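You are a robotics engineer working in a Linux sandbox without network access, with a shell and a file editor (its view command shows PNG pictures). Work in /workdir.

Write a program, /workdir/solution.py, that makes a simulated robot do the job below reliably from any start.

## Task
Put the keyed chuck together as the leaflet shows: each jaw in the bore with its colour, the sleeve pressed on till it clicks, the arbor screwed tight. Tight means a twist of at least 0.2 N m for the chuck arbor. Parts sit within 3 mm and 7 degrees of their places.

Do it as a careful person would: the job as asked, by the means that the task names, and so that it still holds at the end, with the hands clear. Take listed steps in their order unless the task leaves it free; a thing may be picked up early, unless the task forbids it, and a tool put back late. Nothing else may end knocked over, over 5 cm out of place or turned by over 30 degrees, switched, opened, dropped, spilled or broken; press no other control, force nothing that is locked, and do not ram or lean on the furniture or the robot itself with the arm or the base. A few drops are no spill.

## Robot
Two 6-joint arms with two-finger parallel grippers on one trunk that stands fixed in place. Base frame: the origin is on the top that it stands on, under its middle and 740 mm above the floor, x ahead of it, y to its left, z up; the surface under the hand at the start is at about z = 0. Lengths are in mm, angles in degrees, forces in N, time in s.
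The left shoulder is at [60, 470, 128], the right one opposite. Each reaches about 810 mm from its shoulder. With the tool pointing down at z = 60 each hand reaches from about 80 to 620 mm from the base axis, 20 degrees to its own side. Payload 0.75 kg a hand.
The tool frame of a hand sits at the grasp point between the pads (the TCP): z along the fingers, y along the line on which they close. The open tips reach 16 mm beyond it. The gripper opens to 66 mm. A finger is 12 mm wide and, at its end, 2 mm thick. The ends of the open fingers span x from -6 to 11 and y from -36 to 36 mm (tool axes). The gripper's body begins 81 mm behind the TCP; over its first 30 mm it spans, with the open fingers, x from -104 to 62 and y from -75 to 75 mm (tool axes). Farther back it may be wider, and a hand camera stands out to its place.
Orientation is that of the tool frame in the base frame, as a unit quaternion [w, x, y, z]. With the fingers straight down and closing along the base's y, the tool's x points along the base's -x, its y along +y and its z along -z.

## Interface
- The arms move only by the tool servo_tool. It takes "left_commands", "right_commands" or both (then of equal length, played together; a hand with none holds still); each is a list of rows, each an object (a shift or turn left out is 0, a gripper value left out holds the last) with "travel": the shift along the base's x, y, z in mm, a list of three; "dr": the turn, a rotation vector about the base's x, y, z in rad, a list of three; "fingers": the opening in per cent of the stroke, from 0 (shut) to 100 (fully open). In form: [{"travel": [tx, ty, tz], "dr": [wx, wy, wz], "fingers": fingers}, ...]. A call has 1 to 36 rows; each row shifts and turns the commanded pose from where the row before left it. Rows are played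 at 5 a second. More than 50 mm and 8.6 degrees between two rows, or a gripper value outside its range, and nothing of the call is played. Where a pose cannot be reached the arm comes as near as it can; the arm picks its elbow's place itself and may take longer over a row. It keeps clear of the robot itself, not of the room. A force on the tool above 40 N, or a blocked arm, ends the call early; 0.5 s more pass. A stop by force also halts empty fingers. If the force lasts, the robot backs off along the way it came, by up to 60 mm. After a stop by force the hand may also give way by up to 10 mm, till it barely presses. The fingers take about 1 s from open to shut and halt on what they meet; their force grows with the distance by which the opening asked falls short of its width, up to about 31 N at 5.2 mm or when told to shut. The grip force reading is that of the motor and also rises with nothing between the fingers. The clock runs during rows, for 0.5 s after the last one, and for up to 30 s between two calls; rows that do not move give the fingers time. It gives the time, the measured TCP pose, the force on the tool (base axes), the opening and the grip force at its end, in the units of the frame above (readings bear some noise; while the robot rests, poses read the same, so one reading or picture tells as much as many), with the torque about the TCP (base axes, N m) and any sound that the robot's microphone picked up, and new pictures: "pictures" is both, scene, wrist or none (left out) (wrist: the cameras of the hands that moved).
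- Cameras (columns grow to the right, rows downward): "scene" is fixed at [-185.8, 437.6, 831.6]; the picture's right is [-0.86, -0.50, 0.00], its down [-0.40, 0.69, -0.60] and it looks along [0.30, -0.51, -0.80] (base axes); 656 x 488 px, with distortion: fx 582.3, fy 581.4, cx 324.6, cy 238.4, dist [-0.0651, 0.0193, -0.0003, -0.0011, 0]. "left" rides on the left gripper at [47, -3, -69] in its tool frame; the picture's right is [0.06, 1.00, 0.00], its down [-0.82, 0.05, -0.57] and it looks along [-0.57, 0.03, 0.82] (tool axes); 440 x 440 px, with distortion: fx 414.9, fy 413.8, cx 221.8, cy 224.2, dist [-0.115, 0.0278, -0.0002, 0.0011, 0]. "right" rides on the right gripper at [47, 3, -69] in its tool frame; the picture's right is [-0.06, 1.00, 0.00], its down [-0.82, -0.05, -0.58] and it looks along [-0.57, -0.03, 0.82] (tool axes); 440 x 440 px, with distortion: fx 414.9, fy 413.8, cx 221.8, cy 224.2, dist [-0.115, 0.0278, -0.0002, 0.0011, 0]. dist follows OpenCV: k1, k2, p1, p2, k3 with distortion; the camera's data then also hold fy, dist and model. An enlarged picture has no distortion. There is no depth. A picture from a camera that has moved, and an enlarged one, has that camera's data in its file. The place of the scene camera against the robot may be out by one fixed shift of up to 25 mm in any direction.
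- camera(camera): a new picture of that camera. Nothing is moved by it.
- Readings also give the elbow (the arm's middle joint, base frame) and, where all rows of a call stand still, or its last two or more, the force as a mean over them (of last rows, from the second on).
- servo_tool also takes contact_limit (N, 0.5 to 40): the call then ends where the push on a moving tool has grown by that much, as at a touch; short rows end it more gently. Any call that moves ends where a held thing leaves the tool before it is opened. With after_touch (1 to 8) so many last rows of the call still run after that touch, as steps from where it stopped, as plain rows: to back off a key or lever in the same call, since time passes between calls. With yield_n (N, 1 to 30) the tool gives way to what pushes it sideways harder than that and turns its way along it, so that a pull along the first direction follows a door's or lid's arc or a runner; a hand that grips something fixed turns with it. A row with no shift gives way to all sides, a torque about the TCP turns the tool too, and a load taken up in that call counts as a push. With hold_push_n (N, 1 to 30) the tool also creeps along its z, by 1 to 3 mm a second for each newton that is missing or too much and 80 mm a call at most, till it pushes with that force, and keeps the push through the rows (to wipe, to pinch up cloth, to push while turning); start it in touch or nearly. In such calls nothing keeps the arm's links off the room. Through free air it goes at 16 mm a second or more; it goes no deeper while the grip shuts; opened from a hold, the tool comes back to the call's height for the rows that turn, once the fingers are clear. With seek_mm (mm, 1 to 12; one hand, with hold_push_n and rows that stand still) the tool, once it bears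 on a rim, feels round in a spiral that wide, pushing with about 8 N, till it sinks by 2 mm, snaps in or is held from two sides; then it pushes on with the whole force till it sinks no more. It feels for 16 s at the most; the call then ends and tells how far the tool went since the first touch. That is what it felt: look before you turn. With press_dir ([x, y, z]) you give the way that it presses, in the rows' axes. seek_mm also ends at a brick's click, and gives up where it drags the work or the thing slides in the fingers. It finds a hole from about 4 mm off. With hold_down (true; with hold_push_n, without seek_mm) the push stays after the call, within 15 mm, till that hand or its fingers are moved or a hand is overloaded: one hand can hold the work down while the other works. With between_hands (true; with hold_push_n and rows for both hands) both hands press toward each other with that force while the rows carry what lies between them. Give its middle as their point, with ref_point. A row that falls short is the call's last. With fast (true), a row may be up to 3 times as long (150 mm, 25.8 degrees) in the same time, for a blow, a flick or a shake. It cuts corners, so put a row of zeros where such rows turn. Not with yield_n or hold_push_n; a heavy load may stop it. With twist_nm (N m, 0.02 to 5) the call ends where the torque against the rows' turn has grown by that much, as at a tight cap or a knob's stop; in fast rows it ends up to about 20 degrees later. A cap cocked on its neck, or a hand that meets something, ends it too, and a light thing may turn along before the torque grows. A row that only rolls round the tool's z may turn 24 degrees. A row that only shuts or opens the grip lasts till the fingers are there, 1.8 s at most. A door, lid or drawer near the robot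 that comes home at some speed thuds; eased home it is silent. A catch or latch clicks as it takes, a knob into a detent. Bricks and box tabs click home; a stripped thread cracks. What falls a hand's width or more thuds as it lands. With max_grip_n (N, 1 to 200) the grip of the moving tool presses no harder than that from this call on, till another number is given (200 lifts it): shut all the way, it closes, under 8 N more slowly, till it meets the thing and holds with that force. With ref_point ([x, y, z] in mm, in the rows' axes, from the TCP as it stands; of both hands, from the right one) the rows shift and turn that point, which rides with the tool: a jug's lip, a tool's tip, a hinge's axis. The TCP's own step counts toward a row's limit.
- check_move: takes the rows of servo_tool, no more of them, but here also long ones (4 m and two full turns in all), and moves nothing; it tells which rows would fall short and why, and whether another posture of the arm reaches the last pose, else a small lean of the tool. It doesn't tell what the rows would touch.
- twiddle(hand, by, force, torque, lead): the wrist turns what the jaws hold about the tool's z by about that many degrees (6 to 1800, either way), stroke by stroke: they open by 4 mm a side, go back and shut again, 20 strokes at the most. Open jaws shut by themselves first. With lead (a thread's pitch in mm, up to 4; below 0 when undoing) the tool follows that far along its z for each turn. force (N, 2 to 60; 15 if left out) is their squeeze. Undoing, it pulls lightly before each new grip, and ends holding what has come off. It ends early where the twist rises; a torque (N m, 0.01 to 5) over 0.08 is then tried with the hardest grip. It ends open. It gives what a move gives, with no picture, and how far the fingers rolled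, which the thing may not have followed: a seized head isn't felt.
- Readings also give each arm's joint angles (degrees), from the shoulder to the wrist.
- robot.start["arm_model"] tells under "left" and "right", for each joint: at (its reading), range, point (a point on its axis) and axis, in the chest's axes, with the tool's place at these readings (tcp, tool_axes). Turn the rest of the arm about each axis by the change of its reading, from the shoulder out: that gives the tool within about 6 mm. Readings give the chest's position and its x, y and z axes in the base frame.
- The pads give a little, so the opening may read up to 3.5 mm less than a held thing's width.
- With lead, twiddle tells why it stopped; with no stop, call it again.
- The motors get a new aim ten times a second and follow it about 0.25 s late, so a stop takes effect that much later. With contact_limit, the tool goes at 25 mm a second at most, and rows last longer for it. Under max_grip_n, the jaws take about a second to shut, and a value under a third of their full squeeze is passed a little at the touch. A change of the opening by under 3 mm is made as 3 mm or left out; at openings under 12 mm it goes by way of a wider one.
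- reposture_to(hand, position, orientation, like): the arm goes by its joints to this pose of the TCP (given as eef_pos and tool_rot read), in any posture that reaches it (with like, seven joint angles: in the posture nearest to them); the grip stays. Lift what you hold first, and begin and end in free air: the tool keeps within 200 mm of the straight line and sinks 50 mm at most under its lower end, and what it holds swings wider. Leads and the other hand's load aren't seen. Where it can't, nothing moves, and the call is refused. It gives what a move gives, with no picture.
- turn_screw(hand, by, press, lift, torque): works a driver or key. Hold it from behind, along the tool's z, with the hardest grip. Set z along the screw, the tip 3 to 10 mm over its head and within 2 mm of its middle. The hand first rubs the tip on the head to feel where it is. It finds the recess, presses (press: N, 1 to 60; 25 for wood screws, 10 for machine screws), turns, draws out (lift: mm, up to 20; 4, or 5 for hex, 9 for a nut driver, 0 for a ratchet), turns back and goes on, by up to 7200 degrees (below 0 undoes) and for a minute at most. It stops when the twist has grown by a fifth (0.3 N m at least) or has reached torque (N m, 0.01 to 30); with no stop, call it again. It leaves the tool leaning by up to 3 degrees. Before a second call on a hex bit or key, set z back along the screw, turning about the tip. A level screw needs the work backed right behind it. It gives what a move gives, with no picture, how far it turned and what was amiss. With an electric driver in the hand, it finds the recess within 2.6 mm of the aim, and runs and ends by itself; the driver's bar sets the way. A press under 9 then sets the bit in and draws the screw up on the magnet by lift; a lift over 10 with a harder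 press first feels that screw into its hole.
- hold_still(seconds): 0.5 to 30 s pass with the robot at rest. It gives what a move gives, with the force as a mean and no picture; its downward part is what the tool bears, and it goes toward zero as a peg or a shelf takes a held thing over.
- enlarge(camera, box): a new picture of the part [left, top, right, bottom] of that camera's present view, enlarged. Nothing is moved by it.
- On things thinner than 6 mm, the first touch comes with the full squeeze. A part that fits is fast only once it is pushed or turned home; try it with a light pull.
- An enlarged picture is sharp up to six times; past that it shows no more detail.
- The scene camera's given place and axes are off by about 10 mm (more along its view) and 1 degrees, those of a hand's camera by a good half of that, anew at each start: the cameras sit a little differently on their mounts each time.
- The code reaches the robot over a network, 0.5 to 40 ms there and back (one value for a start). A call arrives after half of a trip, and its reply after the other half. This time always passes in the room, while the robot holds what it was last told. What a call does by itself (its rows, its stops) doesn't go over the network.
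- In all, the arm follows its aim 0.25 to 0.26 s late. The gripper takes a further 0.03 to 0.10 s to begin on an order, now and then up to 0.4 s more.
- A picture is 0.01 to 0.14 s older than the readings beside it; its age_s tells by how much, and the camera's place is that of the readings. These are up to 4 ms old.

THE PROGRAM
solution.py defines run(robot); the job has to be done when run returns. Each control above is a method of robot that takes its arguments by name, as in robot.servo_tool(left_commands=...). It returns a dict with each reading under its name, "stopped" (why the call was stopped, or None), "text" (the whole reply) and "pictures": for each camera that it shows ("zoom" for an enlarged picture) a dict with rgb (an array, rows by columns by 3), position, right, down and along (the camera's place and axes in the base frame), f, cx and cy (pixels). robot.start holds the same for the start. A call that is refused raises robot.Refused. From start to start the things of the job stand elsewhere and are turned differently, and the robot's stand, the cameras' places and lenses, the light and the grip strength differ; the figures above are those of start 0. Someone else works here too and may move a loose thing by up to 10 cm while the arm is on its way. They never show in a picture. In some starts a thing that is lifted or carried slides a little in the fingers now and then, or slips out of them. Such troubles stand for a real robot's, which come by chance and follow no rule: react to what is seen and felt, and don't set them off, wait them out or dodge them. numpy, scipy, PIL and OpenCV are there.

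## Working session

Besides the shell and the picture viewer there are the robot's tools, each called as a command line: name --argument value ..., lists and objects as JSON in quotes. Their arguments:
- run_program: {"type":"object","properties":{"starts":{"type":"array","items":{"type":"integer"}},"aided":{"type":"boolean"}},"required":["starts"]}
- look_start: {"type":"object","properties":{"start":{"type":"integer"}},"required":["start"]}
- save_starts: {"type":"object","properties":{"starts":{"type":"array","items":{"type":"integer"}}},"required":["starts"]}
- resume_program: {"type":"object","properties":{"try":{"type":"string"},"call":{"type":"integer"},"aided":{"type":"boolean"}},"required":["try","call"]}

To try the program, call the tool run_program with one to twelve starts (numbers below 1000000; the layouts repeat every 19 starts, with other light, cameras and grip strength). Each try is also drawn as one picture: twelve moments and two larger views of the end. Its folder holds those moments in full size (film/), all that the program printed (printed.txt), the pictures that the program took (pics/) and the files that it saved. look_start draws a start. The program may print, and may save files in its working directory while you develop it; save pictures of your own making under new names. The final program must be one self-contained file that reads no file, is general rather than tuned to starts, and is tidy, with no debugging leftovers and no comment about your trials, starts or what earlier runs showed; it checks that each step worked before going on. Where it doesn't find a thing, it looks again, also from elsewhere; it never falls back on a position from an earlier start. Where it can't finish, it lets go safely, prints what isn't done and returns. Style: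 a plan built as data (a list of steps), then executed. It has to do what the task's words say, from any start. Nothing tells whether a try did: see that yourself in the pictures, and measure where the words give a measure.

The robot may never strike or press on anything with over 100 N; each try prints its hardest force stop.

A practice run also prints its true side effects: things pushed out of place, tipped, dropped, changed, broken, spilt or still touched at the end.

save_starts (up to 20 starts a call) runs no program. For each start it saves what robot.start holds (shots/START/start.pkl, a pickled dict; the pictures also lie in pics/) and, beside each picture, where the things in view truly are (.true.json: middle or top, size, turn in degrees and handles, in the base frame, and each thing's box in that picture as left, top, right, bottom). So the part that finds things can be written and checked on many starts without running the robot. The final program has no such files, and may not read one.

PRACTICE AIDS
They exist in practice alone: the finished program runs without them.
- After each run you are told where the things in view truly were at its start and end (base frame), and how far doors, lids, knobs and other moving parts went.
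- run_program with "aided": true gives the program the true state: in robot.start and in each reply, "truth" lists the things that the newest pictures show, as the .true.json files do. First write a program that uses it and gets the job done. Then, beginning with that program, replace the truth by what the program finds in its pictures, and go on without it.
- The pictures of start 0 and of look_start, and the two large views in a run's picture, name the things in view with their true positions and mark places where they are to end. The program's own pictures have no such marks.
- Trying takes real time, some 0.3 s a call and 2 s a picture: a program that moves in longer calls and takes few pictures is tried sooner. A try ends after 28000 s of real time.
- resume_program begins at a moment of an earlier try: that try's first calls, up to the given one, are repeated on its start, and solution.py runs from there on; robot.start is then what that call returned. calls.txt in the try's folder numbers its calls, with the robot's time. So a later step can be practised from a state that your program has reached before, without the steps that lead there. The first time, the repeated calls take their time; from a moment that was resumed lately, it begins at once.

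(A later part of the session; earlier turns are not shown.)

```bash
cd /workdir && sed -n 255,342p src/h_job.py; cat src/f_hand.py
```

```text
    # ------------------------------------------------------------ bringing it to the chuck

    def present(self, hand, part):
        """Chooses a seat for the held part and brings the part before it; returns the part's spin."""
        world = self.world
        for _ in range(4):
            cost, [(seat, spin)] = seat_costs(world, hand, part, [hand.grasp._replace(pose=inv(hand.hold))], -1.4)
            if cost[0] >= NEVER / 9:
                raise Trouble('the %s cannot be fitted as it is held' % part.name)
            if self.approach(hand, seat @ part.way[0] @ spin @ inv(hand.hold)):
                break
        else:
            raise Trouble('the chuck body does not keep still')
        part.seat = seat
        self.go(hand, world.body @ seat @ part.way[0] @ spin @ inv(hand.hold))
        return spin

    def aim(self, hand, body, pose, within):
        """Brings the held part to a pose in the body's frame and looks; returns the body's pose as it shows from there."""
        goal = body @ pose @ inv(hand.hold)
        if gap(goal, hand.pose)[0] > 4:
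            hand.play(hand.straight(goal), pace=8)
        hand.settle(goal, hand.hold[:3, 3], within)
        view = hand.look()
        self.see_hold(hand, view)
        seen = self.see_body(view, search=False)
        return body if seen is None else seen

    def slide_in(self, hand, near, home, force, short=2):
        """Moves the held part along a line in short steps, pushing where it is held up; tells whether it got through."""
        point, length = hand.hold[:3, 3], gap(near, home)[0]
        way = unit(apply(home, point) - apply(near, point))
        for gone in np.r_[np.arange(7, length - 2, 7), length]:
            goal = blend(near, home, gone / length)
            for push in (0, force / 2, force):
                hand.play(hand.straight(goal, step=3), pace=3, touching=True, push=(push * way, point))
                if hand.miss(goal, point) @ way < 2:
                    break
            else:
                break
        through = hand.miss(home, point) @ way < short
        hand.relax()
        return through

    def lower(self, hand, part):
        """Brings the held part onto its seat."""
        spin, body = self.present(hand, part), self.world.body
        far, near, home = (part.seat @ offset @ spin for offset in part.way)
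        body = self.aim(hand, body, far, 2)
        for nudge in ((0, 0), (0, 0), (1, 0), (-.5, .9), (-.5, -.9), (-1.4, 0), (.7, -1.2), (.7, 1.2)):
            body = self.aim(hand, body, near, 1.5)
            start, goal = (shift(*nudge, 0) @ body @ pose @ inv(hand.hold) for pose in (near, home))
            hand.settle(start, hand.hold[:3, 3], part.play, weights=(1, 1, .3))
            if self.slide_in(hand, start, goal, part.push, part.short):
                return
        raise Trouble('the %s does not go into its place' % part.name)

    def let_go(self, hand):
        part, pose = hand.held, hand.pose @ hand.hold
        hand.spread(min(hand.grasp.width + 7, STROKE))
        hand.held, part.pose = None, pose
        self.withdraw(hand)

    def withdraw(self, hand):
        """Draws the fingers back along themselves, as far as the arm reaches."""
        path = [np.clip(q, JOINT_LOW - 1, JOINT_HIGH + 1) for q in hand.straight(hand.pose @ shift(0, 0, -30))]
        hand.play(path, pace=10)

    def set_down(self, hand, rests):
        """Lays the held part down in the best of these poses."""
        part, world = hand.held, self.world
        options = [reach_costs(world, hand, part, rest, [hand.grasp._replace(pose=inv(hand.hold))], -1.4) for rest in rests]
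        cost, grip = min(((cost[0], grips[0]) for cost, grips in options), key=lambda option: option[0])
        if cost >= NEVER / 9:
            raise Trouble('the %s cannot be laid down as it is held' % part.name)
        rest = grip @ hand.hold
        lift = shift(0, 0, 30 if part.kind in ('jaw', 'arbor') and rest[2, 2] > .9 else 14)
        self.go(hand, hand.reachable(lift @ grip))
        self.see_hold(hand, hand.look())
        grip = hand.reachable(rest @ inv(hand.hold))
        hand.settle(hand.reachable(lift @ grip), hand.hold[:3, 3], 1.2)
        self.slide_in(hand, hand.pose, shift(0, 0, -1) @ grip, 3)
        self.let_go(hand)
        part.pose = rest

    def install(self, name):
        """Brings a loose part onto its seat, by way of other resting places if need be, and makes sure of it there."""


# ---------------------------------------------------------------- one arm with its gripper and camera

STROKE = 66
DOWN = frame(np.diag([-1., 1, -1]))


class Trouble(Exception):
    """Something did not go as planned; the step is taken up again from what is seen."""


def read_pose(reply, name):
    w, x, y, z = reply[name + '_tool_rot']
    return frame(Rotation.from_quat([x, y, z, w]).as_matrix(), reply[name + '_eef_pos'])


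def camera_pose(picture):
    axes = np.array([picture['right'], picture['down'], picture['along']]).T
    return frame(Rotation.from_matrix(axes).as_matrix(), picture['position'])


class Hand:
    """Works in true poses of the grip, whose frame is tied to the fingertips as the camera sees them.

    A moving joint trails its command by the friction band; `slack` is how far it trails now.
    """
    SPRINGS, BAND = np.radians([260, 260, 300, 55, 55, 30]), np.array([.15, .64, .3, .2, .22, .15])
    SAG = np.array([0, .1, .09, .3, .1, 0])

    def __init__(self, robot, name):
        self.robot, self.name, self.side = robot, name, SIDES[name]
        mount = inv(read_pose(robot.start, name)) @ camera_pose(robot.start['pictures'][name])
        self.model, self.eye = ArmModel(self.side, mount), mount
        self.slack, self.held, self.hold, self.heard = np.zeros(6), None, None, ''
        self.read(robot.start)

    def read(self, reply):
        self.q = joints_for(self.side, read_pose(reply, self.name))
        self.width, self.reply = reply[self.name + '_width'], reply

    @property
    def pose(self):
        return self.pose_at(self.q)

    def pose_at(self, q):
        return self.model.camera(q) @ inv(self.eye)

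    def joints(self, pose):
        return self.model.readings(pose @ self.eye, exact=pose.ndim == 2)

    def reachable(self, pose):
        """The pose, leant about the fingertips as little as it takes to keep the joints within their ranges."""
        tips = apply(pose, 12 * Z)
        poses = np.array([turn(axis, lean, tips) @ pose for lean in range(9) for axis in (Y, self.side * -X, -Y, self.side * X)])
        return poses[(joint_margin(self.joints(poses)) > -.6).argmax()]

    def slopes(self, point):
        """Turn (rad) and shift of a point of the grip, per degree of each joint."""
        _, frames, axes = chain(self.side, self.q)
        return twists(shift(apply(self.pose, point)), axes, frames[:, :3, 3])

    def order(self, q):
        """The tool pose to be commanded for the arm to sag to these joint angles."""
        return chain(self.side, q - self.SAG * weight_torques(self.side, q))[0]

    def send(self, commands, fingers=None, **options):
        """Plays joint commands as rows; tells whether all of them were played."""
        rows, last = [], self.order(self.q + self.slack)
        for command in commands:
            pose = self.order(command)
            distance, degrees = gap(pose, last)
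            count = 1 + int(max(distance / 49, degrees / 8.4))
            rows += count * [{'travel': ((pose - last)[:3, 3] / count).tolist(), 'dr': (rotvec(pose @ inv(last)) / count).tolist()}]
            last = pose
        if fingers is not None:
            rows[:1] = [{**(rows[0] if rows else {}), 'fingers': float(np.clip(100 * fingers / STROKE, 0, 100))}]
        aim = commands[-1] if len(commands) else self.q + self.slack
        for first in range(0, len(rows), 36):
            self.read(self.robot.servo_tool(**{self.name + '_commands': rows[first:first + 36]}, pictures='none', **options))
            self.heard += self.reply['text'].lower()
            if self.reply['stopped'] or 'out of reach' in self.reply['text']:
                self.slack = np.zeros(6)
                return False
        self.slack = aim - self.q
        return True

    def play(self, path, pace=35, touching=False, push=None, **options):
        """Follows joint waypoints at `pace` mm a row, allowing for friction. Unless `touching`, the way is to be free.

        `push` is a (force, point of the grip) that builds up on the way.
        """
        steps, start = [self.q], self.q
        if joint_margin(np.array(path)).min() < min(-1.6, joint_margin(self.q) - .5):
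            raise Trouble('a pose is out of reach')
        for goal in path:
            distance, degrees = gap(chain(self.side, steps[-1])[0], chain(self.side, goal)[0])
            count = 1 + int(max(distance, degrees * 5, np.abs(goal - steps[-1]).max() * 5) / pace)
            steps += list(np.linspace(steps[-1], goal, count + 1)[1:])
        if pace > 10 and len(steps) > 2:
            steps[-1:] = [goal + share * (steps[-2] - goal) for share in (.4, .12, 0)]
        lead, turned, commands = np.zeros(6), self.q, []
        load = np.zeros(6) if push is None else np.degrees(self.slopes(push[1])[3:].T @ push[0]) / 1000 / self.SPRINGS
        for i, q in enumerate(steps[1:], 1):
            moving = np.abs(q - turned) > .04
            lead, turned = np.where(moving, np.sign(q - turned) * self.BAND, lead), np.where(moving, q, turned)
            commands.append(q + lead + load * i / (len(steps) - 1))
        whole = self.send(commands + commands[-1:] * 2 + [goal + load], **options)
        if not touching:
            if not whole:
                raise Trouble('the %s arm was stopped: %s' % (self.name, self.reply['stopped'] or 'out of reach'))
            self.slack = np.clip(self.slack, -self.BAND, self.BAND) / 2 * (np.abs(self.q - start).max() < 3)
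        return whole

    def straight(self, *poses, step=8):
        """Joint waypoints along straight lines from here through the poses."""
        path, last = [], self.pose
        for pose in poses:
            count = 1 + int(max(gap(pose, last)) / step)
            path += [self.joints(blend(last, pose, k / count)) for k in range(1, count + 1)]
            last = pose
        return path

    def miss(self, pose, point):
        return apply(pose, point) - apply(self.pose, point)

    def settle(self, pose, point=(0, 0, 10), within=.6, tries=9, weights=(1, 1, .5)):
        """Nudges the joints till a point of the grip is where the pose puts it; returns how far off it stays.

        A joint that moves at all slips by a little more or less than asked, so as few are moved as will do.
        """
        scale = np.r_[np.degrees([.45] * 3), weights]
        for left in range(tries, -1, -1):
            error = scale * np.r_[rotvec(pose @ inv(self.pose)), self.miss(pose, point)]
            if not left or norm(error[3:]) < within * (1 if left > 3 else 1.5) and norm(error[:3]) < .75:
                return norm(error[3:])
            options, slopes = [], scale[:, None] * self.slopes(point)
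            for moved in itertools.islice(itertools.product((0, 1), repeat=6), 1, None):
                some = slopes * moved
                step = np.linalg.solve(some.T @ some + .03 * np.eye(6), some.T @ error)
                options.append((np.sum((error - some @ step) ** 2) + np.sum((.16 * some) ** 2), step.tolist()))
            self.play([self.q + min(options)[1]], pace=9)

    def relax(self):
        """Takes off whatever push is left."""
        self.send([self.q])

    def take(self, part, grasp, hold):
        self.held, self.grasp, self.hold, self.first_hold, self.clarity = part, grasp, hold, hold, .6

    def lost_hold(self):
        return self.width < max(self.grasp.width - 5, .8)

    def spread(self, width):
        self.send([], fingers=width, max_grip_n=200)

    def squeeze(self, force):
        self.send([], fingers=0, max_grip_n=force)

    def look(self):
        reply = self.robot.camera(camera=self.name)
        picture, self.heard = reply['pictures'][self.name], self.heard + reply['text'].lower()
        view = View(picture, None)
        view.hand, view.picture, view.width = self, picture, self.width
        view.q = joints_for(self.side, camera_pose(picture) @ inv(self.model.mount))
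        view.load = self.held and (self.held.shape, self.hold)
        return self.place_view(view)

    def place_view(self, view):
        """Sets a view's pose and covers by what is now known of the arm."""
        view.grip = self.pose_at(view.q)
        view.pose, view.covers = view.grip @ self.eye, [(fingers_shape(view.width), view.grip)]
        return view
```

```bash
cd /workdir && cat src/g_world.py
```

```text
# ---------------------------------------------------------------- the parts, their grasps and their ways into the chuck

Grasp = collections.namedtuple('Grasp', 'pose site width cost final')


def grasps_at(sites, width, depths, final=True, extra=0, best=8):
    """Grasps about sites whose y is the line of closing, at all pitches, with the site at several spots on the pads.

    At a pitch of 35, the camera looks down the site's z.
    """
    return [Grasp(site @ turn(Y, pitch) @ DOWN @ shift(-x, 0, -depth), site[:3, 3], width,
                  extra + min(abs(pitch - best) / 30, 2) ** 2 + abs(x) / 4 + (depth - depths[0]) / 2, final)
            for site in sites for pitch in np.arange(-172.5, 181, 7.5) for depth in depths for x in (0, -2.5, 2.5)]


class Part:
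    """A loose part. `seats` are its places in the body's frame; `way` gives its offsets from a seat, far to near.

    It is aimed to within `play`, pushed in with `push`, and may stop `short` of the way's end.
    """

    def __init__(self, name, kind, shape, grasps, seats, way, play, push, short=2, force=200, side='left'):
        self.name, self.kind, self.shape, self.grasps, self.seats, self.way = name, kind, shape, grasps, seats, way
        self.play, self.push, self.short, self.force, self.side = play, push, short, force, side
        self.pose, self.seat, self.on_body = None, None, None
        self.leads, self.last_y = [], 245 * SIDES[side]
        self.spins = np.array([turn(Z, spin) for spin in (range(0, 360, 10) if shape.round else [0])])

    def middle(self):
        return apply(self.pose, self.shape.middle)

    def astray(self):
        """How far the part is from its seat, in mm and degrees."""
        off = inv(self.seat) @ self.on_body
        return norm(apply(off, self.shape.middle) - self.shape.middle), angle(off[:3, 2], Z) if self.shape.round else gap(off, np.eye(4))[1]


def nut_seats(yaw):
    return [shift(0, 0, COLLAR) @ turn(Z, yaw + side) for side in (0, 180)]


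def make_parts():
    parts, caps = [], grasps_at([shift(0, 0, 49)], 9, (10, 13.5))
    slants = [angle(grasp.pose[:3, :3] @ (-.51, 0, .86), -Z) for grasp in caps]
    caps = [grasp._replace(cost=grasp.cost + 1.5 * (slant < 10) + 2 * (slant > 48)) for grasp, slant in zip(caps, slants)]
    for colour, azimuth in BORES.items():
        seat = turn(Z, azimuth) @ shift(BORE_RADIUS, 0, COLLAR) @ turn(Y, BORE_LEAN) @ shift(0, 0, -34)
        parts.append(Part(colour + ' jaw', 'jaw', jaw_shape(colour), caps, [seat],
                          [shift(6, 0, 50), shift(.6, 0, 38), shift(0, 0, 14)], 1, 5, short=7))
    across = grasps_at([shift(2.5, 0, 6) @ turn(Z, flip) for flip in (0, 180)], 49, (12, 13.5))
    askew = grasps_at([shift(1.2, 0, 6) @ turn(Z, flip + skew) for flip in (0, 180) for skew in (-9, 9)], 49, (12.5,), extra=2)
    wall = grasps_at([turn(Z, at) @ shift(22.7, 0, 6) @ turn(Y, 7) @ turn(Z, flip) for at in range(-60, 61, 20) for flip in (-90, 90)],
                     3.8, (12.5,), final=False, extra=1)
    faces = grasps_at([turn(Z, at) @ shift(22.7, 0, 5) @ turn(X, flip) for at in (-65, 65) for flip in (-90, 90)], 10, (12,), final=False)
    for name in ('first nut half', 'second nut half'):
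        parts.append(Part(name, 'half', HALF, across + askew + wall + faces, nut_seats(0),
                          [shift(17, 0, 25), shift(14, 0, 2.5), shift(1, 0, 1.5)], .9, 5, force=12))
    parts.append(Part('sleeve', 'sleeve', SLEEVE, grasps_at([shift(0, 0, 26)], 55, (9,), best=22), [shift(0, 0, FLANGE)],
                      [shift(0, 0, 50), shift(0, 0, 19), shift(0, 0, 7)], .7, 12, side='right'))
    parts.append(Part('back ring', 'ring', RING, grasps_at([shift(0, 0, 2.5)], 32, (13.5, 15), best=15), [shift(0, 0, SHOULDER)],
                      [shift(0, 0, 16), shift(0, 0, 6.5), shift(0, 0, 1.5)], .5, 8, side='right'))
    parts.append(Part('arbor', 'arbor', ARBOR, grasps_at([shift(0, 0, 22)], 26, (8, 11), best=35), [shift(0, 0, SPIGOT - 13.7)],
                      [shift(0, 0, 28), shift(0, 0, 16.5), shift(0, 0, 7.5)], .5, 6, side='right'))
    return parts


def column(profile):
    top = max(z for _, z in profile)
    return Shape([], [], [Lathe([(0, 0), *profile, (0, top)])], (0, 0, top / 2), np.hypot(profile[0][0], top / 2))


class World:
    """What is known to stand on the table."""

    def __init__(self):
        self.parts, self.body = make_parts(), None
        post, base = column([(52, 0), (52, 42), (36, 42), (36, 120), (12, 330)]), column([(104, 0), (104, 18), (66, 18), (66, 170)])
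        self.fixed = {'post': (post, np.eye(4)), 'left base': (base, shift(60, 470, 0)), 'right base': (base, shift(60, -470, 0))}

    def part(self, name):
        return next(part for part in self.parts if part.name == name)

    def halves(self):
        return [part for part in self.parts if part.kind == 'half']

    def move_body(self, pose):
        self.body = pose
        for part in self.parts:
            if part.on_body is not None:
                part.pose = pose @ part.on_body

    def things(self, *skip):
        body = [(BODY, self.body)] if self.body is not None and BODY not in skip else []
        fixed = [thing for thing in self.fixed.values() if thing[0] not in skip]
        return [*fixed, *body, *((p.shape, p.pose) for p in self.parts if p.pose is not None and p not in skip)]

    def holders(self, part):
        """The poses in which a part stands in the holes, or on the peg, of the boards."""
        spots = {'jaw': [('left board', (x, 45, 9)) for x in (-55, 0, 55)], 'ring': [('right board', (48, -40, 17))],
                 'arbor': [('right board', (10, 45, 11))]}
        return [self.fixed[board][1] @ shift(spot) for board, spot in spots.get(part.kind, ())]

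    def free_spot(self, side, part):
        """A flat place on one side, on the table or on a board, with as much room round it as can be had."""
        spots = lattice(np.arange(130, 291, 10), side * np.arange(120, 381, 10), (0, 9))
        ground, air = rings((1, 3), (14, 3), (26, 3), (36, 3), pitch=9), rings((20, 26), (40, 26), (60, 26), pitch=14)
        flat = np.abs(self.clearance(spots[:, None] + ground, part) - 3).max(1) < 1
        room = self.clearance(spots[:, None] + air, part).min(1)
        return spots[(100 * flat + np.minimum(room, 17) - norm(spots - (205, 260 * side, 0), axis=1) / 15).argmax()]

    def clearance(self, points, *skip, far=25):
        """Each point's distance from the table and from the things on it, up to `far`."""
        flat = points.reshape(-1, 3)
        clear = np.minimum(flat[:, 2], far)
        for shape, pose in self.things(*skip):
            offset = flat - apply(pose, shape.middle)
            near = np.flatnonzero(np.einsum('ij,ij->i', offset, offset) < (shape.reach + far) ** 2)
            if len(near):
                clear[near] = np.minimum(clear[near], shape.distance(apply(inv(pose), flat[near])))
        return clear.reshape(points.shape[:-1])

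    def room(self, poses, points, *skip):
        """The least clearance of the points when carried to each of a stack of poses."""
        least = [self.clearance(points @ np.swapaxes(some[:, :3, :3], 1, 2) + some[:, None, :3, 3], *skip).min(1)
                 for some in np.array_split(poses, 1 + len(poses) // 400) if len(some)]
        return np.concatenate([np.zeros(0), *least])

    def hand_room(self, poses, width, *skip):
        """Clearance of a hand at each pose; its bulk is kept farther off than its fingers."""
        fingers, bulk = hand_points(round(width))
        return np.minimum(self.room(poses, fingers, *skip), self.room(poses, bulk, *skip) - 3)

    def load_room(self, hand, poses, width):
        """Clearance of a hand, together with what it holds, at each pose."""
        room = self.hand_room(poses, width)
        return room if hand.held is None else np.minimum(room, self.room(poses @ hand.hold, hand.held.shape.points))

    def grounded(self, part, pose):
        """The pose, laid flat if it nearly is, and raised or lowered onto what bears the part."""
        for held in self.holders(part):
            if gap(pose, held)[0] < 4 and angle(pose[:3, 2], Z) < 8:
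                return shift(0, 0, held[2, 3] - pose[2, 3]) @ frame(align(pose[:3, 2], Z)[:3, :3] @ pose[:3, :3], pose[:3, 3])
        up = Z * np.sign(pose[2, 2])
        if angle(pose[:3, 2], up) < 6:
            middle = apply(pose, part.shape.middle)
            pose = shift(middle) @ align(pose[:3, 2], up) @ shift(-middle) @ pose
        rises = np.arange(-5, 5.1, .25)
        free = self.room(np.array([shift(0, 0, rise) @ pose for rise in rises]), part.shape.points, part) > -.2
        return shift(0, 0, rises[free.argmax()]) @ pose if free.any() and not free[0] else pose

    def merit(self, part, match):
        """The quality of a match, less for a pose that floats above, or sinks into, whatever could bear it."""
        points = apply(match.pose, part.shape.points)
        clear = self.clearance(points, part)
        if part.kind in ('jaw', 'arbor') and match.pose[2, 2] > .7:
            clear = np.where(part.shape.points[:, 2] < 24, np.maximum(clear, 0), clear)
        return quality(match) * (1 - .5 * ramp(abs(clear.min()), 2.5, 8))


# ---------------------------------------------------------------- planning

NEVER = 1e6


def pose_costs(world, hand, poses, widths, *skip, need=.8):
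    """What it costs to have the hand at each pose with its fingers at each of the widths.

    `need` is the least room that will do, in mm for the hand and in degrees for the joints.
    """
    margin = joint_margin(hand.joints(poses))
    cost = np.where((margin > need) & (poses[:, 2, 2] < -.3), 6 * ramp(margin, 5, -5), NEVER)
    for width in widths:
        live = np.flatnonzero(cost < NEVER)
        room = world.hand_room(poses[live], width, *skip)
        cost[live] += np.where(room > need, 16 * ramp(room, 4, -4) ** 2 + ramp(room, 12, 0), NEVER)
    return cost / len(widths)


def opening(width):
    return min(width + 13, STROKE)


def upright_frame(part, pose):
    """The same pose of a round part, spun so that its own y lies level."""
    if not part.shape.round or abs(pose[2, 2]) > .9999:
        return pose
    return pose @ turn(Z, heading(pose[2, :2]))


def reach_costs(world, hand, part, pose, grasps, need=.8):
    """For each grasp, the cost of taking or leaving the part lying in this pose, and the best pose of the grip."""
    spun = upright_frame(part, pose) @ part.spins
    grips = (spun[None] @ np.array([grasp.pose for grasp in grasps])[:, None]).reshape(-1, 4, 4)
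    widths, cost = np.repeat([grasp.width for grasp in grasps], len(spun)), np.full(len(grips), NEVER)
    for width in set(widths):
        live = np.flatnonzero((widths == width) & (np.abs(grips[:, 2, 1]) < .75) & (grips[:, 2, 2] < -.5))
        cost[live] = pose_costs(world, hand, grips[live], (opening(width), width), part, need=need)
        live = live[cost[live] < NEVER / 9]
        cost[live] += pose_costs(world, hand, grips[live] @ shift(0, 0, -30), (opening(width),), part, need=need) / 2
    cost = (cost + 3 * (1 + grips[:, 2, 2]) + 4 * grips[:, 2, 1] ** 2).reshape(len(grasps), -1)
    return cost.min(1), grips.reshape(len(grasps), -1, 4, 4)[np.arange(len(grasps)), cost.argmin(1)]


def free_seats(world, part):
    return [seat for seat in part.seats if not any(other.seat is not None and other is not part and other.kind == part.kind
                                                   and np.allclose(other.seat, seat) for other in world.parts)]


def seat_costs(world, hand, part, grasps, need=.3):
    """For each grasp, the cost of bringing the part into the chuck, with the best seat and spin."""
    options = [(seat, spin) for seat in free_seats(world, part) for spin in part.spins]
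    holds = np.array([grasp.pose for grasp in grasps])[:, None]
    cost = np.repeat([0 if grasp.final else NEVER for grasp in grasps], len(options)).astype(float)
    width = next((grasp.width for grasp in grasps if grasp.final), 0)
    twin = world.halves() if part.kind == 'half' else []
    for offset, back, extra in ((part.way[-1], 0, 7), (part.way[-1], 25, 7), (part.way[0], 0, 0)):
        poses = (np.array([world.body @ seat @ offset @ spin for seat, spin in options])[None] @ holds).reshape(-1, 4, 4)
        live = np.flatnonzero(cost < NEVER / 9)
        cost[live] += pose_costs(world, hand, poses[live] @ shift(0, 0, -back), (width + extra,), part, *twin, need=need) / 2
    cost += 3 * (1 + poses[:, 2, 2]) + np.abs(hand.joints(poses)[:, 5]) / 150
    cost = cost.reshape(len(grasps), -1)
    return cost.min(1), [options[k] for k in cost.argmin(1)]


def choose_nut_seats(world, hands):
    """Turns the split of the nut from its place as little as it takes for the hands to bring both halves."""
    half, options = copy.copy(world.halves()[0]), []
    grasps = [grasp for grasp in half.grasps if grasp.final and grasp.pose[2, 2] < -.75]
    for yaw in (0, 15, -15, 30, -30, 45, -45, 60, -60):
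        if options and min(options)[0] < abs(yaw) / 6 + 3:
            break
        cost = abs(yaw) / 6
        for seat in nut_seats(yaw):
            half.seats = [seat]
            cost += (seat_costs(world, hands[half.side], half, grasps)[0] + [grasp.cost for grasp in grasps]).min()
        options.append((cost, yaw))
    for half in world.halves():
        half.seats = nut_seats(min(options)[1])


def resting_places(world, hand, part):
    """Poses in which a part can be laid down on the hand's side of the table."""
    ups = {'jaw': [X], 'half': [Z, -X], 'sleeve': [Z, X], 'ring': [Z], 'arbor': [X]}[part.kind]
    spot = world.free_spot(hand.side, part)
    poses = sum(ways_to_lie(part.shape, [(up, 0) for up in ups], 30), [])
    return [shift(spot - apply(pose, part.shape.middle) * (1, 1, 0)) @ pose for pose in poses]


Move = collections.namedtuple('Move', 'cost hand grasp grip rest')


def best_move(world, hands, part):
    """How to take a part next: for the chuck at once or, where that is awkward, to be laid down at `rest` first."""
    detour, grasps, moves, able = 7, part.grasps, [], []
    own = np.array([grasp.cost for grasp in grasps])
    for hand in hands:
        now, grips = reach_costs(world, hand, part, part.pose, grasps)
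        if now.min() < NEVER / 9:
            now, later = now + own + 3 * (hand.side * part.middle()[1] < 0), seat_costs(world, hand, part, grasps)[0]
            k = (now + later).argmin()
            moves.append(Move((now + later)[k], hand, grasps[k], grips[k], None))
            able.append((hand, now, grips, later))
    for hand, now, grips, later in able:
        if min(move.cost for move in moves) < min(now) + min(own + later) + detour:
            break
        rests = resting_places(world, hand, part)
        reach = np.array([reach_costs(world, hand, part, rest, grasps)[0] for rest in rests])
        value = (reach + own + later).min(1)
        for _ in range(2):
            value = np.minimum(value, (reach + own + (reach + value[:, None]).min(0)).min(1) + detour)
        total = now + reach + value[:, None] + detour
        j, k = np.unravel_index(total.argmin(), total.shape)
        moves.append(Move(total[j, k], hand, grasps[k], grips[k], rests[j]))
    moves = [move for move in moves if move.cost < NEVER / 9]
    if not moves:
        raise Trouble('no hand can bring the %s to its place' % part.name)
    return min(moves, key=lambda move: move.cost)


def best_orbit(world, hands, centre, depth, widths, skip, sweeps, bias=np.zeros_like):
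    """The hand, and its grips from first to last in the frame of `centre`, for turning something about that frame's z.

    `sweeps` lists turns in degrees with what each costs; `bias` gives the cost of beginning at each azimuth.
    """
    azimuths, leans, options = np.arange(0, 360, 5), np.arange(-40, 41, 5), []

    def grip(azimuth, lean):
        return turn(Z, azimuth) @ turn(Y, lean) @ DOWN @ shift(0, 0, -depth)

    poses = centre @ np.array([grip(azimuth, lean) for lean, azimuth in lattice(leans, azimuths)])
    for name, hand in hands.items():
        cost = (pose_costs(world, hand, poses, widths, *skip, need=.2) + 5 * (1 + poses[:, 2, 2])
                + pose_costs(world, hand, poses @ shift(0, 0, -25), widths[:1], *skip, need=.2) / 2).reshape(len(leans), -1)
        for sweep, extra in sweeps:
            steps = np.int32(np.sign(sweep)) * np.arange(2 + int(abs(sweep) / 5 - .1))
            total = np.max([np.roll(cost, -step, 1) for step in steps], 0) + bias(azimuths) + extra + (hand.side * hand.pose[1, 3] > 370)
            i, k = np.unravel_index(total.argmin(), total.shape)
            options.append((total[i, k], name, leans[i], azimuths[k], sweep))
    cost, name, lean, azimuth, sweep = min(options)
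    if cost >= NEVER / 9:
        raise Trouble('no hand can turn round the chuck')
    return hands[name], np.array([grip(azimuth + gone, lean) for gone in np.linspace(0, sweep, 2 + int(abs(sweep) / 7.5))])


def overhead(x, y, z, lean=35):
    """A pose of the grip; with this lean, the camera looks straight down."""
    return shift(x, y, z) @ turn(Y, lean) @ DOWN


def route(world, hand, goal, width=None):
    """Joint waypoints to a pose, backed off and lifted at both ends as far as it takes to pass clear of everything."""
    width = max(hand.width, width or 0)

    def room(corners):
        """The clearance along a path, and the degrees gone."""
        path = np.vstack([np.linspace(a, b, 2 + int(np.abs(a - b).max() / 2)) for a, b in zip(corners, corners[1:])])
        poses = np.array([hand.pose_at(q) for q in path])
        return world.load_room(hand, poses, width), np.r_[0, np.cumsum(np.abs(np.diff(path, axis=0)).max(1))]

    def free(corners):
        clear, gone = room(corners)
        first, last = (end - 1 - .3 * abs(end) for end in clear[[0, -1]])
        return (clear >= np.minimum(12, np.minimum(first + gone / 2, last + (gone[-1] - gone) / 2))).all()

    def near(pose):
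        return np.clip(hand.joints(pose), JOINT_LOW, JOINT_HIGH)

    def backed_off(pose):
        for distance, way in itertools.product((0, 20, 40, 65), (-pose[:3, 2], Z, pose[:3, 0], -pose[:3, 0])):
            corners = [hand.joints(pose), near(shift(distance * way) @ pose)]
            if room(corners)[0][-1] > 20 and free(corners):
                return hand.pose_at(corners[1])
        return pose

    if joint_margin(hand.joints(goal)) < -1.5:
        raise Trouble('a pose is out of reach')
    for back, via in itertools.product((False, True), ([], [overhead(180, 180 * hand.side, 270, 20)])):
        ends = [backed_off(pose) if back else pose for pose in (hand.pose, goal)]
        for lift in (0, 15, 30, 50, 75, 105, 140):
            floor = min(pose[2, 3] for pose in ends) + lift
            lifted = [shift(0, 0, max(floor - pose[2, 3], lift / 3)) @ pose for pose in ends if lift]
            corners = [*map(near, ends[:back] + lifted[:1] + via + lifted[1:] + ends[1:1 + back]), hand.joints(goal)]
            if free([hand.q, *corners]):
                return corners
    raise Trouble('no free way for the %s arm' % hand.name)


def viewpoint(world, hand, target, distance, tilt, unlike=(), skip=()):
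    """A free pose of the grip that shows the target from about this tilt, and from another side than `unlike`."""
    cameras = np.array([shift(target) @ turn(Z, azimuth) @ turn(Y, lean) @ turn(Z, roll - azimuth - 90) @ DOWN @ shift(0, 0, -distance)
                        for lean in (0, 12, 24, 36, 48) for azimuth in range(0, 360 if lean else 1, 30) for roll in range(0, 360, 30)])
    poses = cameras @ inv(hand.eye)
    q = hand.joints(poses)
    cost = (np.abs(np.degrees(np.arccos(np.clip(-cameras[:, 2, 2], -1, 1))) - tilt) / 8 + np.abs(q - hand.q).max(1) / 45
            + 2 * (1 + poses[:, 2, 2]) + NEVER * (joint_margin(q) < 2) + 2 * ramp(q[:, 2], 70, 40))
    for view in unlike:
        cost += 8 * ramp(norm(cameras[:, :3, 2] - unit(target - view.pose[:3, 3]), axis=1), .6, 0)
    around = target + lattice(*[(-8, 8)] * 2, [4])
    for k in np.argsort(cost)[:60]:
        clear = world.load_room(hand, poses[k:k + 1], hand.width)[0]
        hidden = sum(shape.hides(apply(inv(pose), around), apply(inv(pose), cameras[k, :3, 3])).sum() for shape, pose in world.things(*skip))
        cost[k] += hidden - 100 + 2 * ramp(clear, 22, 14) if clear > 14 else NEVER
    if cost.min() > 0:
        raise Trouble('no place from which the %s hand can look' % hand.name)
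    return poses[cost.argmin()]
```

```bash
cd /workdir && cat src/a_base.py src/c_vision.py src/e_find.py
```

```text
"""Assembles the keyed chuck: jaws, split nut halves, sleeve, back ring and arbor.

Poses are 4 x 4 matrices, lengths are in mm and angles in degrees unless a name says otherwise.
"""
import collections
import contextlib
import copy
import functools
import itertools

import cv2
import numpy as np
from scipy.optimize import least_squares
from scipy.spatial.transform import Rotation

# ---------------------------------------------------------------- rigid motions

X, Y, Z = np.eye(3)
inv = np.linalg.inv
norm = np.linalg.norm


def unit(v):
    return v / (norm(v, axis=-1, keepdims=True) + 1e-12)


def rotation(vector):
    """Rotation matrix of a rotation vector in rad."""
    return cv2.Rodrigues(np.array(vector, float))[0]


def rotvec(matrix):
    return Rotation.from_matrix(matrix[:3, :3]).as_rotvec()


def frame(rot=np.eye(3), at=(0, 0, 0)):
    pose = np.eye(4)
    pose[:3, :3], pose[:3, 3] = rot, at
    return pose


def shift(*offset):
    return frame(at=np.ravel(offset))


def turn(axis, degrees, about=(0, 0, 0)):
    rot = rotation(np.radians(degrees) * np.asarray(axis))
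    return frame(rot, about - rot @ about)


def motion(step):
    """The pose of a small step: rotation vector in rad, then shift."""
    return frame(rotation(step[:3]), step[3:6])


def step_of(pose):
    return np.r_[rotvec(pose), pose[:3, 3]]


def apply(pose, points):
    return np.asarray(points, float) @ pose[:3, :3].T + pose[:3, 3]


def angle(a, b):
    return np.degrees(np.arccos(np.clip(np.dot(unit(a), unit(b)), -1, 1)))


def heading(v):
    return np.degrees(np.arctan2(v[1], v[0]))


def wrap(degrees, period=360):
    return (degrees + period / 2) % period - period / 2


def align(a, b):
    """The smallest turn that takes direction a to direction b."""
    axis = np.cross(a, b)
    return turn(unit(axis) if norm(axis) > 1e-9 else unit(np.cross(a, (1, 2, 3))), angle(a, b))


def blend(a, b, share):
    return frame(rotation(share * rotvec(b @ inv(a))) @ a[:3, :3], a[:3, 3] + share * (b[:3, 3] - a[:3, 3]))


def gap(a, b):
    """Distance and angle between two poses."""
    return norm(a[:3, 3] - b[:3, 3]), np.degrees(norm(rotvec(a @ inv(b))))


# ---------------------------------------------------------------- pictures


def sample(image, uv):
    uv = np.asarray(uv, np.float32)
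    flat = uv.reshape(-1, uv.shape[-2], 2)
    out = cv2.remap(image, flat[..., 0], flat[..., 1], cv2.INTER_LINEAR, borderMode=cv2.BORDER_REPLICATE)
    return out.reshape(uv.shape[:-1] + image.shape[2:])


def ramp(value, low, high):
    return np.clip((value - low) / (high - low), 0, 1)


def facing(tone, blur):
    """For eight directions, how clearly an edge lies across it within about `blur` pixels."""
    tone = cv2.GaussianBlur(tone, (0, 0), max(.5, blur / 4))
    gx, gy = (cv2.Sobel(tone, -1, *order) / 8 for order in ((1, 0), (0, 1)))
    xx, xy, yy = (gx * gx).sum(2), (gx * gy).sum(2), (gy * gy).sum(2)
    slopes = [np.sqrt(np.abs(xx * c * c + 2 * xy * c * s + yy * s * s))
              for c, s in np.float32([(np.cos(a), np.sin(a)) for a in np.arange(8) * np.pi / 8])]
    disc, maps = cv2.getStructuringElement(cv2.MORPH_ELLIPSE, (2 * int(blur / 2) + 1,) * 2), []
    for k, across in enumerate(slopes):
        clear = np.clip((across - 1.5 * slopes[k - 4] - .004) / (across + .02), 0, 1)
        maps.append(cv2.GaussianBlur(cv2.dilate(clear, disc), (0, 0), max(.4, blur / 3)))
    return np.array(maps) - .7 * np.mean(maps, 0)


def direction_bins(normal):
    return np.int32(np.round(np.arctan2(normal[..., 1], normal[..., 0]) / (np.pi / 8))) % 8


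class View:
    """One picture with its lens, the camera's pose, and the (shape, pose) pairs that the hand puts in front of it."""

    def __init__(self, picture, pose):
        self.rgb, self.pose, self.covers = np.asarray(picture['rgb']), pose, []
        self.size = np.array(self.rgb.shape[1::-1])
        self.focal = np.array([picture['f'], picture.get('fy', picture['f'])])
        self.centre = np.array([picture['cx'], picture['cy']])
        self.dist = np.array(picture.get('dist', [0] * 5), float)
        self.tone = cv2.GaussianBlur(np.log(self.rgb.astype(np.float32) + 25), (0, 0), .7)

    def paints(self):
        """For each paint, how much each pixel looks like it (up to 1; below 0 for a wrong colour)."""
        red, green, blue = self.tone.transpose(2, 0, 1)
        warm, gold = red - green, green - blue
        plain = (np.abs(warm) < .12) & (np.abs(gold + .03) < .14) & (self.rgb.max(2) < 245) & (green > 4.5)
        warm, gold = (chroma - np.float32(np.median(np.r_[chroma[plain], np.zeros(2000)])) for chroma in (warm, gold))
        hues = {'red': ramp(warm - np.abs(gold), .1, .28), 'yellow': ramp(gold - 1.2 * np.abs(warm - .05), .28, .48),
                'blue': ramp(-warm - gold, .2, .36) * ramp(blue, 4.4, 4.7)}
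        return {**{name: 2 * hue - sum(hues.values()) for name, hue in hues.items()},
                'grey': ramp(np.abs(warm + gold - .05), .38, .24), 'dark': ramp(green, 4.9, 4.5)}

    def facing(self):
        return facing(self.tone, 3)

    def project(self, points):
        points = (points - self.pose[:3, 3]) @ self.pose[:3, :3]
        x = np.clip(points[..., :2] / np.maximum(points[..., 2:], 1), -1.5, 1.5)
        k1, k2, p1, p2, _ = self.dist
        a, b = x[..., :1], x[..., 1:]
        r2 = a * a + b * b
        x = x * (1 + k1 * r2 + k2 * r2 ** 2) + np.concatenate(
            [2 * p1 * a * b + p2 * (r2 + 2 * a * a), p1 * (r2 + 2 * b * b) + 2 * p2 * a * b], -1)
        return x * self.focal + self.centre

    def ray(self, uv):
        x = cv2.undistortPoints(np.reshape((uv - self.centre) / self.focal, (1, 1, 2)), np.eye(3), self.dist)
        return self.pose[:3, :3] @ unit(np.r_[x.ravel(), 1])

    def at_height(self, uv, z):
        way = self.ray(uv)
        return self.pose[:3, 3] + way * (z - self.pose[2, 3]) / min(way[2], -.05)

    def blobs(self, paint, least, most):
        count, _, stats, centres = cv2.connectedComponentsWithStats(np.uint8(self.paints[paint] > .5))
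        return [centres[k] for k in range(1, count) if least <= stats[k, cv2.CC_STAT_AREA] <= most]

    def holds(self, uv, margin=3):
        return ((uv > margin) & (uv < self.size - 1 - margin)).all(-1)

    def shows(self, points, covers):
        seen = self.holds(self.project(points)) & (points[:, 2] > -3)
        for shape, pose in [*covers, *self.covers]:
            back = inv(pose)
            seen[seen] = ~shape.hides(apply(back, points[seen]), apply(back, self.pose[:3, 3]))
        return seen

    def outline(self, shape, pose, covers=()):
        """The shape's edges that this picture should show; covers are (shape, pose) pairs that may hide it."""
        edges = shape.edges(apply(inv(pose), self.pose[:3, 3]))
        return edges[self.shows(apply(pose, edges[:, :3]), [(shape, pose), *covers])]

    def normals(self, edges, pose):
        edges = placed(pose, edges)
        uv = self.project(edges[:, :3])
        along = unit(self.project(edges[:, :3] + .01 * edges[:, 3:]) - uv)
        return uv, np.c_[-along[:, 1], along[:, 0]]

    def nearest_edges(self, uv, normal, reach):
        """Offset along each normal to the likeliest edge within reach pixels, and that edge's contrast."""
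        steps = np.arange(-reach - 1, reach + 1.01, .5)
        grid = uv[:, None] + normal[:, None] * steps[:, None]
        along = np.c_[normal[:, 1], -normal[:, 0]][:, None]
        tone = sum(sample(self.tone, grid + k * along) for k in (-2, -1, 0, 1, 2)) / 5
        slope = norm(tone[:, 2:] - tone[:, :-2], axis=2)
        a, b, c, steps = slope[:, :-2], slope[:, 1:-1], slope[:, 2:], steps[2:-2]
        merit = np.sqrt(np.minimum(b, .4)) * (b >= a) * (b >= c) * np.exp(-1.5 * (steps / reach) ** 2)
        best = np.arange(len(uv)), merit.argmax(1)
        fine = .25 * (a[best] - c[best]) / np.minimum(a[best] - 2 * b[best] + c[best], -1e-6)
        return steps[best[1]] + np.clip(fine, -.5, .5), b[best] * (merit[best] > 0)

    def pull(self, edges, pose, reach):
        """Normal equations for the step (in the shape's frame) that lays its edges on the picture's."""
        if len(edges) < 4:
            return np.zeros((6, 6)), np.zeros(6)
        uv, normal = self.normals(edges, pose)
        offset, contrast = self.nearest_edges(uv, normal, reach)
        points = apply(pose, edges[:, :3])
        slope = np.stack([((self.project(points + .01 * axis) - uv) * normal).sum(1) / .01 for axis in pose[:3, :3].T], 1)
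        jacobian = np.c_[np.cross(edges[:, :3], slope), slope]
        weight = ramp(contrast, .02, .06) / (1 + (3 * offset / reach) ** 2) / reach ** 2
        return jacobian.T * weight @ jacobian, jacobian.T * weight @ offset

    def slide(self, shape, pose, pixels, covers=(), scales=(1,)):
        """The pose, shifted across and along the view, whose edges fit best."""
        edges, eye = self.outline(shape, pose, covers), self.pose[:3, 3]
        maps = np.pad(self.facing, ((0, 0), (pixels,) * 2, (pixels,) * 2))
        sight, best = apply(pose, shape.middle) - eye, (0, pose)
        for scale in scales:
            trial = shift(sight * (scale - 1)) @ pose
            uv, normal = self.normals(edges, trial)
            inside = self.holds(uv, 0)
            score = np.zeros((2 * pixels + 1,) * 2, np.float32)
            for (u, v), k in zip(np.int32(uv[inside] + .5), direction_bins(normal[inside])):
                score += maps[k, v:v + 2 * pixels + 1, u:u + 2 * pixels + 1]
            if score.max() > best[0]:
                move = np.array(np.unravel_index(score.argmax(), score.shape))[::-1] - pixels
                way, level = self.ray(self.project(eye + sight) + move), self.pose[:3, 2]
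                best = score.max(), shift((way * (sight @ level) / (way @ level) - sight) * scale) @ trial
        return best[1]

    def agreement(self, edges, pose):
        """For each edge, how well the picture shows it just there and in that direction (0 to 1)."""
        if not len(edges):
            return np.zeros(0)
        uv, normal = self.normals(edges, pose)
        offset, contrast = self.nearest_edges(uv, normal, 3)
        there, along = uv + normal * offset[:, None], np.c_[normal[:, 1], -normal[:, 0]]
        across, lengthwise = (norm(sample(self.tone, there + way) - sample(self.tone, there - way), axis=1) for way in (normal, along))
        return ramp(contrast, .02, .05) * np.exp(-(offset / 1.4) ** 2) * ramp(lengthwise / (across + 1e-6), 1, .4)

    def painted(self, shape, pose, covers=()):
        """For each visible point of the skin, how well it has its paint."""
        marks = [np.zeros(0)]
        for paint, points in shape.skin.items():
            points = apply(pose, points)
            points = points[self.shows(points, [(shape, pose), *covers])]
            if len(points):
                marks.append(sample(self.paints[paint], self.project(points)))
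        return np.concatenate(marks)


Match = collections.namedtuple('Match', 'pose share paint count information')


def stiffness(shape, pose, spread, axes=np.eye(3)):
    """The weight matrix of a doubt (degrees, mm; one or three of each, along the axes) about a shape's middle."""
    carry = np.kron(np.eye(2), axes.T @ pose[:3, :3]) @ np.block([[np.eye(3), np.zeros((3, 3))], [np.cross(shape.middle, np.eye(3)), np.eye(3)]])
    return carry.T / np.r_[np.radians(spread[0]) * np.ones(3), spread[1] * np.ones(3)] ** 2 @ carry


def fit(views, shape, pose, spread, covers=(), reaches=(8, 5, 3, 2), axes=np.eye(3), slop=(.15, .5), guess=None):
    """Lays a shape's edges on those of the pictures, each of which may be off by the slop.

    The Match tells the share of the visible edges and of the paint that the pictures bear out.
    """
    prior, tie, believed = stiffness(shape, pose, spread, axes), stiffness(shape, pose, slop), pose
    pose, own = pose if guess is None else guess, np.zeros((len(views), 6))
    for i, reach in enumerate(reaches):
        if i % 2 == 0:
            outlines = [view.outline(shape, pose, covers) for view in views]
        for _ in range(3):
            terms = [view.pull(edges, pose @ motion(step), reach) for view, edges, step in zip(views, outlines, own)]
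            terms = [(h, g + h @ step, inv(h + tie)) for (h, g), step in zip(terms, own)]
            common = np.linalg.solve(prior + sum(tie @ soft @ h for h, _, soft in terms),
                                     sum(tie @ soft @ g for _, g, soft in terms) - prior @ step_of(inv(believed) @ pose))
            pose, own = pose @ motion(common), [soft @ (g - h @ common) for h, g, soft in terms]
    marks = np.concatenate([view.agreement(edges, pose @ motion(step)) for view, edges, step in zip(views, outlines, own)])
    paint = np.concatenate([view.painted(shape, pose @ motion(step), covers) for view, step in zip(views, own)])
    return Match(pose, marks.sum() / (len(marks) + 4), (paint.sum() + .5) / (len(paint) + 1), len(marks), sum(h for h, _, _ in terms))


class Chart:
    """The edges and paints of several pictures from above, drawn level by level on a grid over the table.

    The edges of `known` things are left out.
    """
    BORDER, LEVEL = 60, 3

    def __init__(self, views, box, cell, known=()):
        self.views, self.cell, self.levels = views, cell, {}
        self.grid = np.stack(np.meshgrid(np.arange(box[0], box[1], cell), np.arange(box[2], box[3], cell)), -1)
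        self.clear, self.kept = [], np.ones(self.grid.shape[:2], np.float32)
        for view in views:
            pixels = lattice(*[np.arange(2, view.size[0], 8)] * 2)[:, ::-1]
            far = view.pose[:3, 3] + 150 * unit(np.c_[(pixels - view.centre) / view.focal, np.ones(len(pixels))]) @ view.pose[:3, :3].T
            hidden = np.zeros(len(far), bool)
            for shape, pose in view.covers:
                hidden |= shape.hides(apply(inv(pose), far), apply(inv(pose), view.pose[:3, 3]))
            hidden = cv2.dilate(np.float32(hidden).reshape(int(np.sqrt(len(far))), -1), np.ones((3, 3)))
            clear = cv2.resize(1 - hidden, tuple(view.size))
            for shape, pose in known:
                points = apply(pose, shape.curves[:, :3])
                for top, foot in zip(*(np.int32(view.project(points - drop * Z)) for drop in (0, 9))):
                    cv2.line(clear, tuple(top), tuple(foot), 0, 8)
            self.clear.append(clear)

    def level(self, index):
        if index not in self.levels:
            points = np.dstack([self.grid, np.full(self.grid.shape[:2], index * self.LEVEL)])
            total, count = 0, 0
            for view, clear in zip(self.views, self.clear):
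                uv = view.project(points)
                seen = sample(clear, uv) * view.holds(uv)
                maps = [*facing(sample(view.tone, uv), 2), *(sample(paint, uv) for paint in view.paints.values())]
                total, count = total + np.array(maps) * seen, count + seen
            self.levels[index] = np.pad(np.float32(total / (count + .25)) * self.kept, ((0, 0), (self.BORDER,) * 2, (self.BORDER,) * 2))
        return self.levels[index]

    def forget(self, points):
        """Blanks the chart around some points."""
        for u, v in np.int32((points[:, :2] - self.grid[0, 0]) / self.cell):
            cv2.circle(self.kept, (int(u), int(v)), int(6 / self.cell), 0, -1)
        for level in self.levels.values():
            level *= np.pad(self.kept, self.BORDER)

    def score(self, shape, pose):
        """How well the shape fits at each cell, with its middle there and its turn and height as in the pose."""
        pose = shift(*-apply(pose, shape.middle)[:2], 0) @ pose
        eye, (rows, columns) = apply(inv(pose), 350 * Z), self.grid.shape[:2]
        edges = np.vstack([shape.edges(eye), shape.grain])
        edges = placed(pose, edges[~shape.hides(edges[:, :3], eye)])
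        edges = edges[np.abs(edges[:, 5]) < .85]
        edges = edges[::1 + len(edges) // 110]
        bins = direction_bins(np.c_[-edges[:, 4], edges[:, 3]])
        weights = (np.abs(wrap(bins[:, None] - bins, 8)) < 1.5).sum(1) ** -.7
        layers = [(edges[:, :3], bins, weights / weights.sum() * len(edges) / (len(edges) + 15))]
        for paint, points in shape.skin.items():
            points = apply(pose, points[~shape.hides(points, eye)])
            weight = (.15 if paint in ('grey', 'dark') else .5) / (len(points) + 1)
            layers.append((points, itertools.repeat(8 + list(self.views[0].paints).index(paint)), itertools.repeat(weight)))
        score = np.zeros((rows, columns), np.float32)
        for points, channels, weights in layers:
            for (u, v, k), channel, weight in zip(np.int32(np.round(points / (self.cell, self.cell, self.LEVEL))), channels, weights):
                score += float(weight) * self.level(k)[channel, self.BORDER + v:, self.BORDER + u:][:rows, :columns]
        return score

    def peaks(self, shape, groups, places, each, allowed=True):
        """The best places for a shape that may lie in any of the poses, shifted over the table.

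        For each place, it lists one pose from each of the groups that fit best there.
        """
        scores = [np.array([self.score(shape, pose) * allowed for pose in poses], np.float16) for poses in groups]
        best, found = np.max([score.max(0) for score in scores], 0), []
        while len(found) < places and best.max() > 0:
            distance, guesses = norm(self.grid - self.grid.reshape(-1, 2)[best.argmax()], axis=2), []
            for poses, score in zip(groups, scores):
                near = score[:, distance < 14]
                k, cell = np.unravel_index(near.argmax(), near.shape)
                guesses.append((near.max(), shift(*self.grid[distance < 14][cell] - apply(poses[k], shape.middle)[:2], 0) @ poses[k]))
            found.append([pose for _, pose in sorted(guesses, key=lambda guess: -guess[0])[:each]])
            best[distance < 24] = 0
        return found


# ---------------------------------------------------------------- finding things in pictures


def quality(match):
    return match.share * (.55 + .45 * match.paint)


def find_fingers(pictures, mount, width):
    """The camera's pose in the frame of the grip, from pictures that all show the same empty fingers."""
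    view = View({**pictures[0], 'rgb': np.max([picture['rgb'] for picture in pictures], 0)}, mount)
    fingers = fingers_shape(width)
    pose = view.slide(fingers, np.eye(4), 110, scales=np.arange(.7, 1.35, .012))
    match = fit([view], fingers, shift(pose[:3, 3]), (.7, 8), reaches=(8, 6, 4, 3, 2, 2), slop=(.001, .001))
    return inv(match.pose) @ mount, match.share


def find_body(view, covers=lambda pose: ()):
    """The chuck body, from any two of the coloured marks on its stand and collar."""
    marks = [(colour, apply(turn(Z, azimuth), radius * X), view.at_height(blob, z) - z * Z)
             for colour, azimuth in BORES.items() for radius, z in ((DOT_RADIUS, STAND_TOP), (22.4, COLLAR))
             for blob in view.blobs(colour, 15, 2500)]
    guesses = []
    for (one, a, seen_a), (other, b, seen_b) in itertools.combinations(marks, 2):
        if one != other and abs(norm(seen_a - seen_b) / norm(a - b) - 1) < .17:
            middle = (seen_a + seen_b) / 2
            middle += (middle + 30 * Z - view.pose[:3, 3]) * (norm(a - b) / norm(seen_a - seen_b) - 1)
            pose = shift(middle) @ turn(Z, heading(seen_b - seen_a) - heading(b - a)) @ shift(-(a + b) / 2)
            guesses.append(fit([view], BODY, pose, (5, 12), covers(pose), (8, 5)))
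    guesses = [fit([view], BODY, guess.pose, (5, 12), covers(guess.pose), (10, 7, 5, 3, 2, 2))
               for guess in sorted(guesses, key=quality)[-3:]]
    return max(guesses, key=quality, default=None)


def find_flat(views, shape, box, covers, yaws=range(0, 360, 3)):
    """A large thing that stands flat on the table."""
    poses = sum(Chart(views, box, 2 + shape.reach / 200).peaks(shape, [[turn(Z, yaw) for yaw in yaws[k::4]] for k in range(4)], 3, 3), [])
    return max((fit(views, shape, pose, ((1, 1, 3), 5), covers, slop=(.7, 3)) for pose in poses), key=quality)


def resting(shape, up, floor=0):
    """The pose in which the shape's own direction `up` points up and its lowest point is on the floor."""
    pose = align(unit(np.array(up, float)), Z)
    return shift(0, 0, floor - apply(pose, shape.points)[:, 2].min()) @ pose


def leaning(tilt, azimuth=0):
    return apply(turn(Z, azimuth) @ turn(Y, tilt), Z)


def ways_to_lie(shape, rests, step):
    """All poses to be searched: each (up, floor) at each turn about the vertical."""
    return [[turn(Z, yaw) @ pose for yaw in range(0, 1 if shape.round and abs(pose[2, 2]) > .999 else 360, step)]
            for pose in (resting(shape, up, floor) for up, floor in rests)]


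def find_part(chart, shape, groups, covers, merit, places, each, allowed=True):
    """Matches for a part at different places, the best first."""
    matches = []
    for guesses in chart.peaks(shape, groups, places, each, allowed):
        middle = apply(guesses[0], shape.middle)
        around = middle + lattice(*[(-14, 14)] * 2, [0])
        views = sorted(chart.views, key=lambda view: norm(view.pose[:3, 3] - middle) - 50 * view.shows(around, []).sum())[:4]
        rough = sorted((fit(views, shape, pose, (12, 5), covers, (5, 3)) for pose in guesses), key=merit, reverse=True)
        matches.append(max((fit(views, shape, match.pose, (12, 5), covers, (4, 3, 2, 2)) for match in rough[:1 + each // 3]), key=merit))
    return sorted(matches, key=merit, reverse=True)


def lying(*tilts):
    return [(leaning(tilt), floor) for tilt in tilts for floor in (0, 9)]


RESTS = {
    'jaw': lying(0, 90) + [(leaning(tilt), 0) for tilt in (78, 102)],
    'half': lying(0, 180, 90, 270) + [(leaning(tilt, azimuth), 0) for tilt in (20, 38, 160) for azimuth in range(0, 360, 60)],
    'sleeve': lying(0, 90, 180) + [(leaning(16), 0)],
    'ring': lying(0) + [(Z, 17), (leaning(18), 0)],
    'arbor': lying(0, 30, 60, 79, 90, 104),
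}
```

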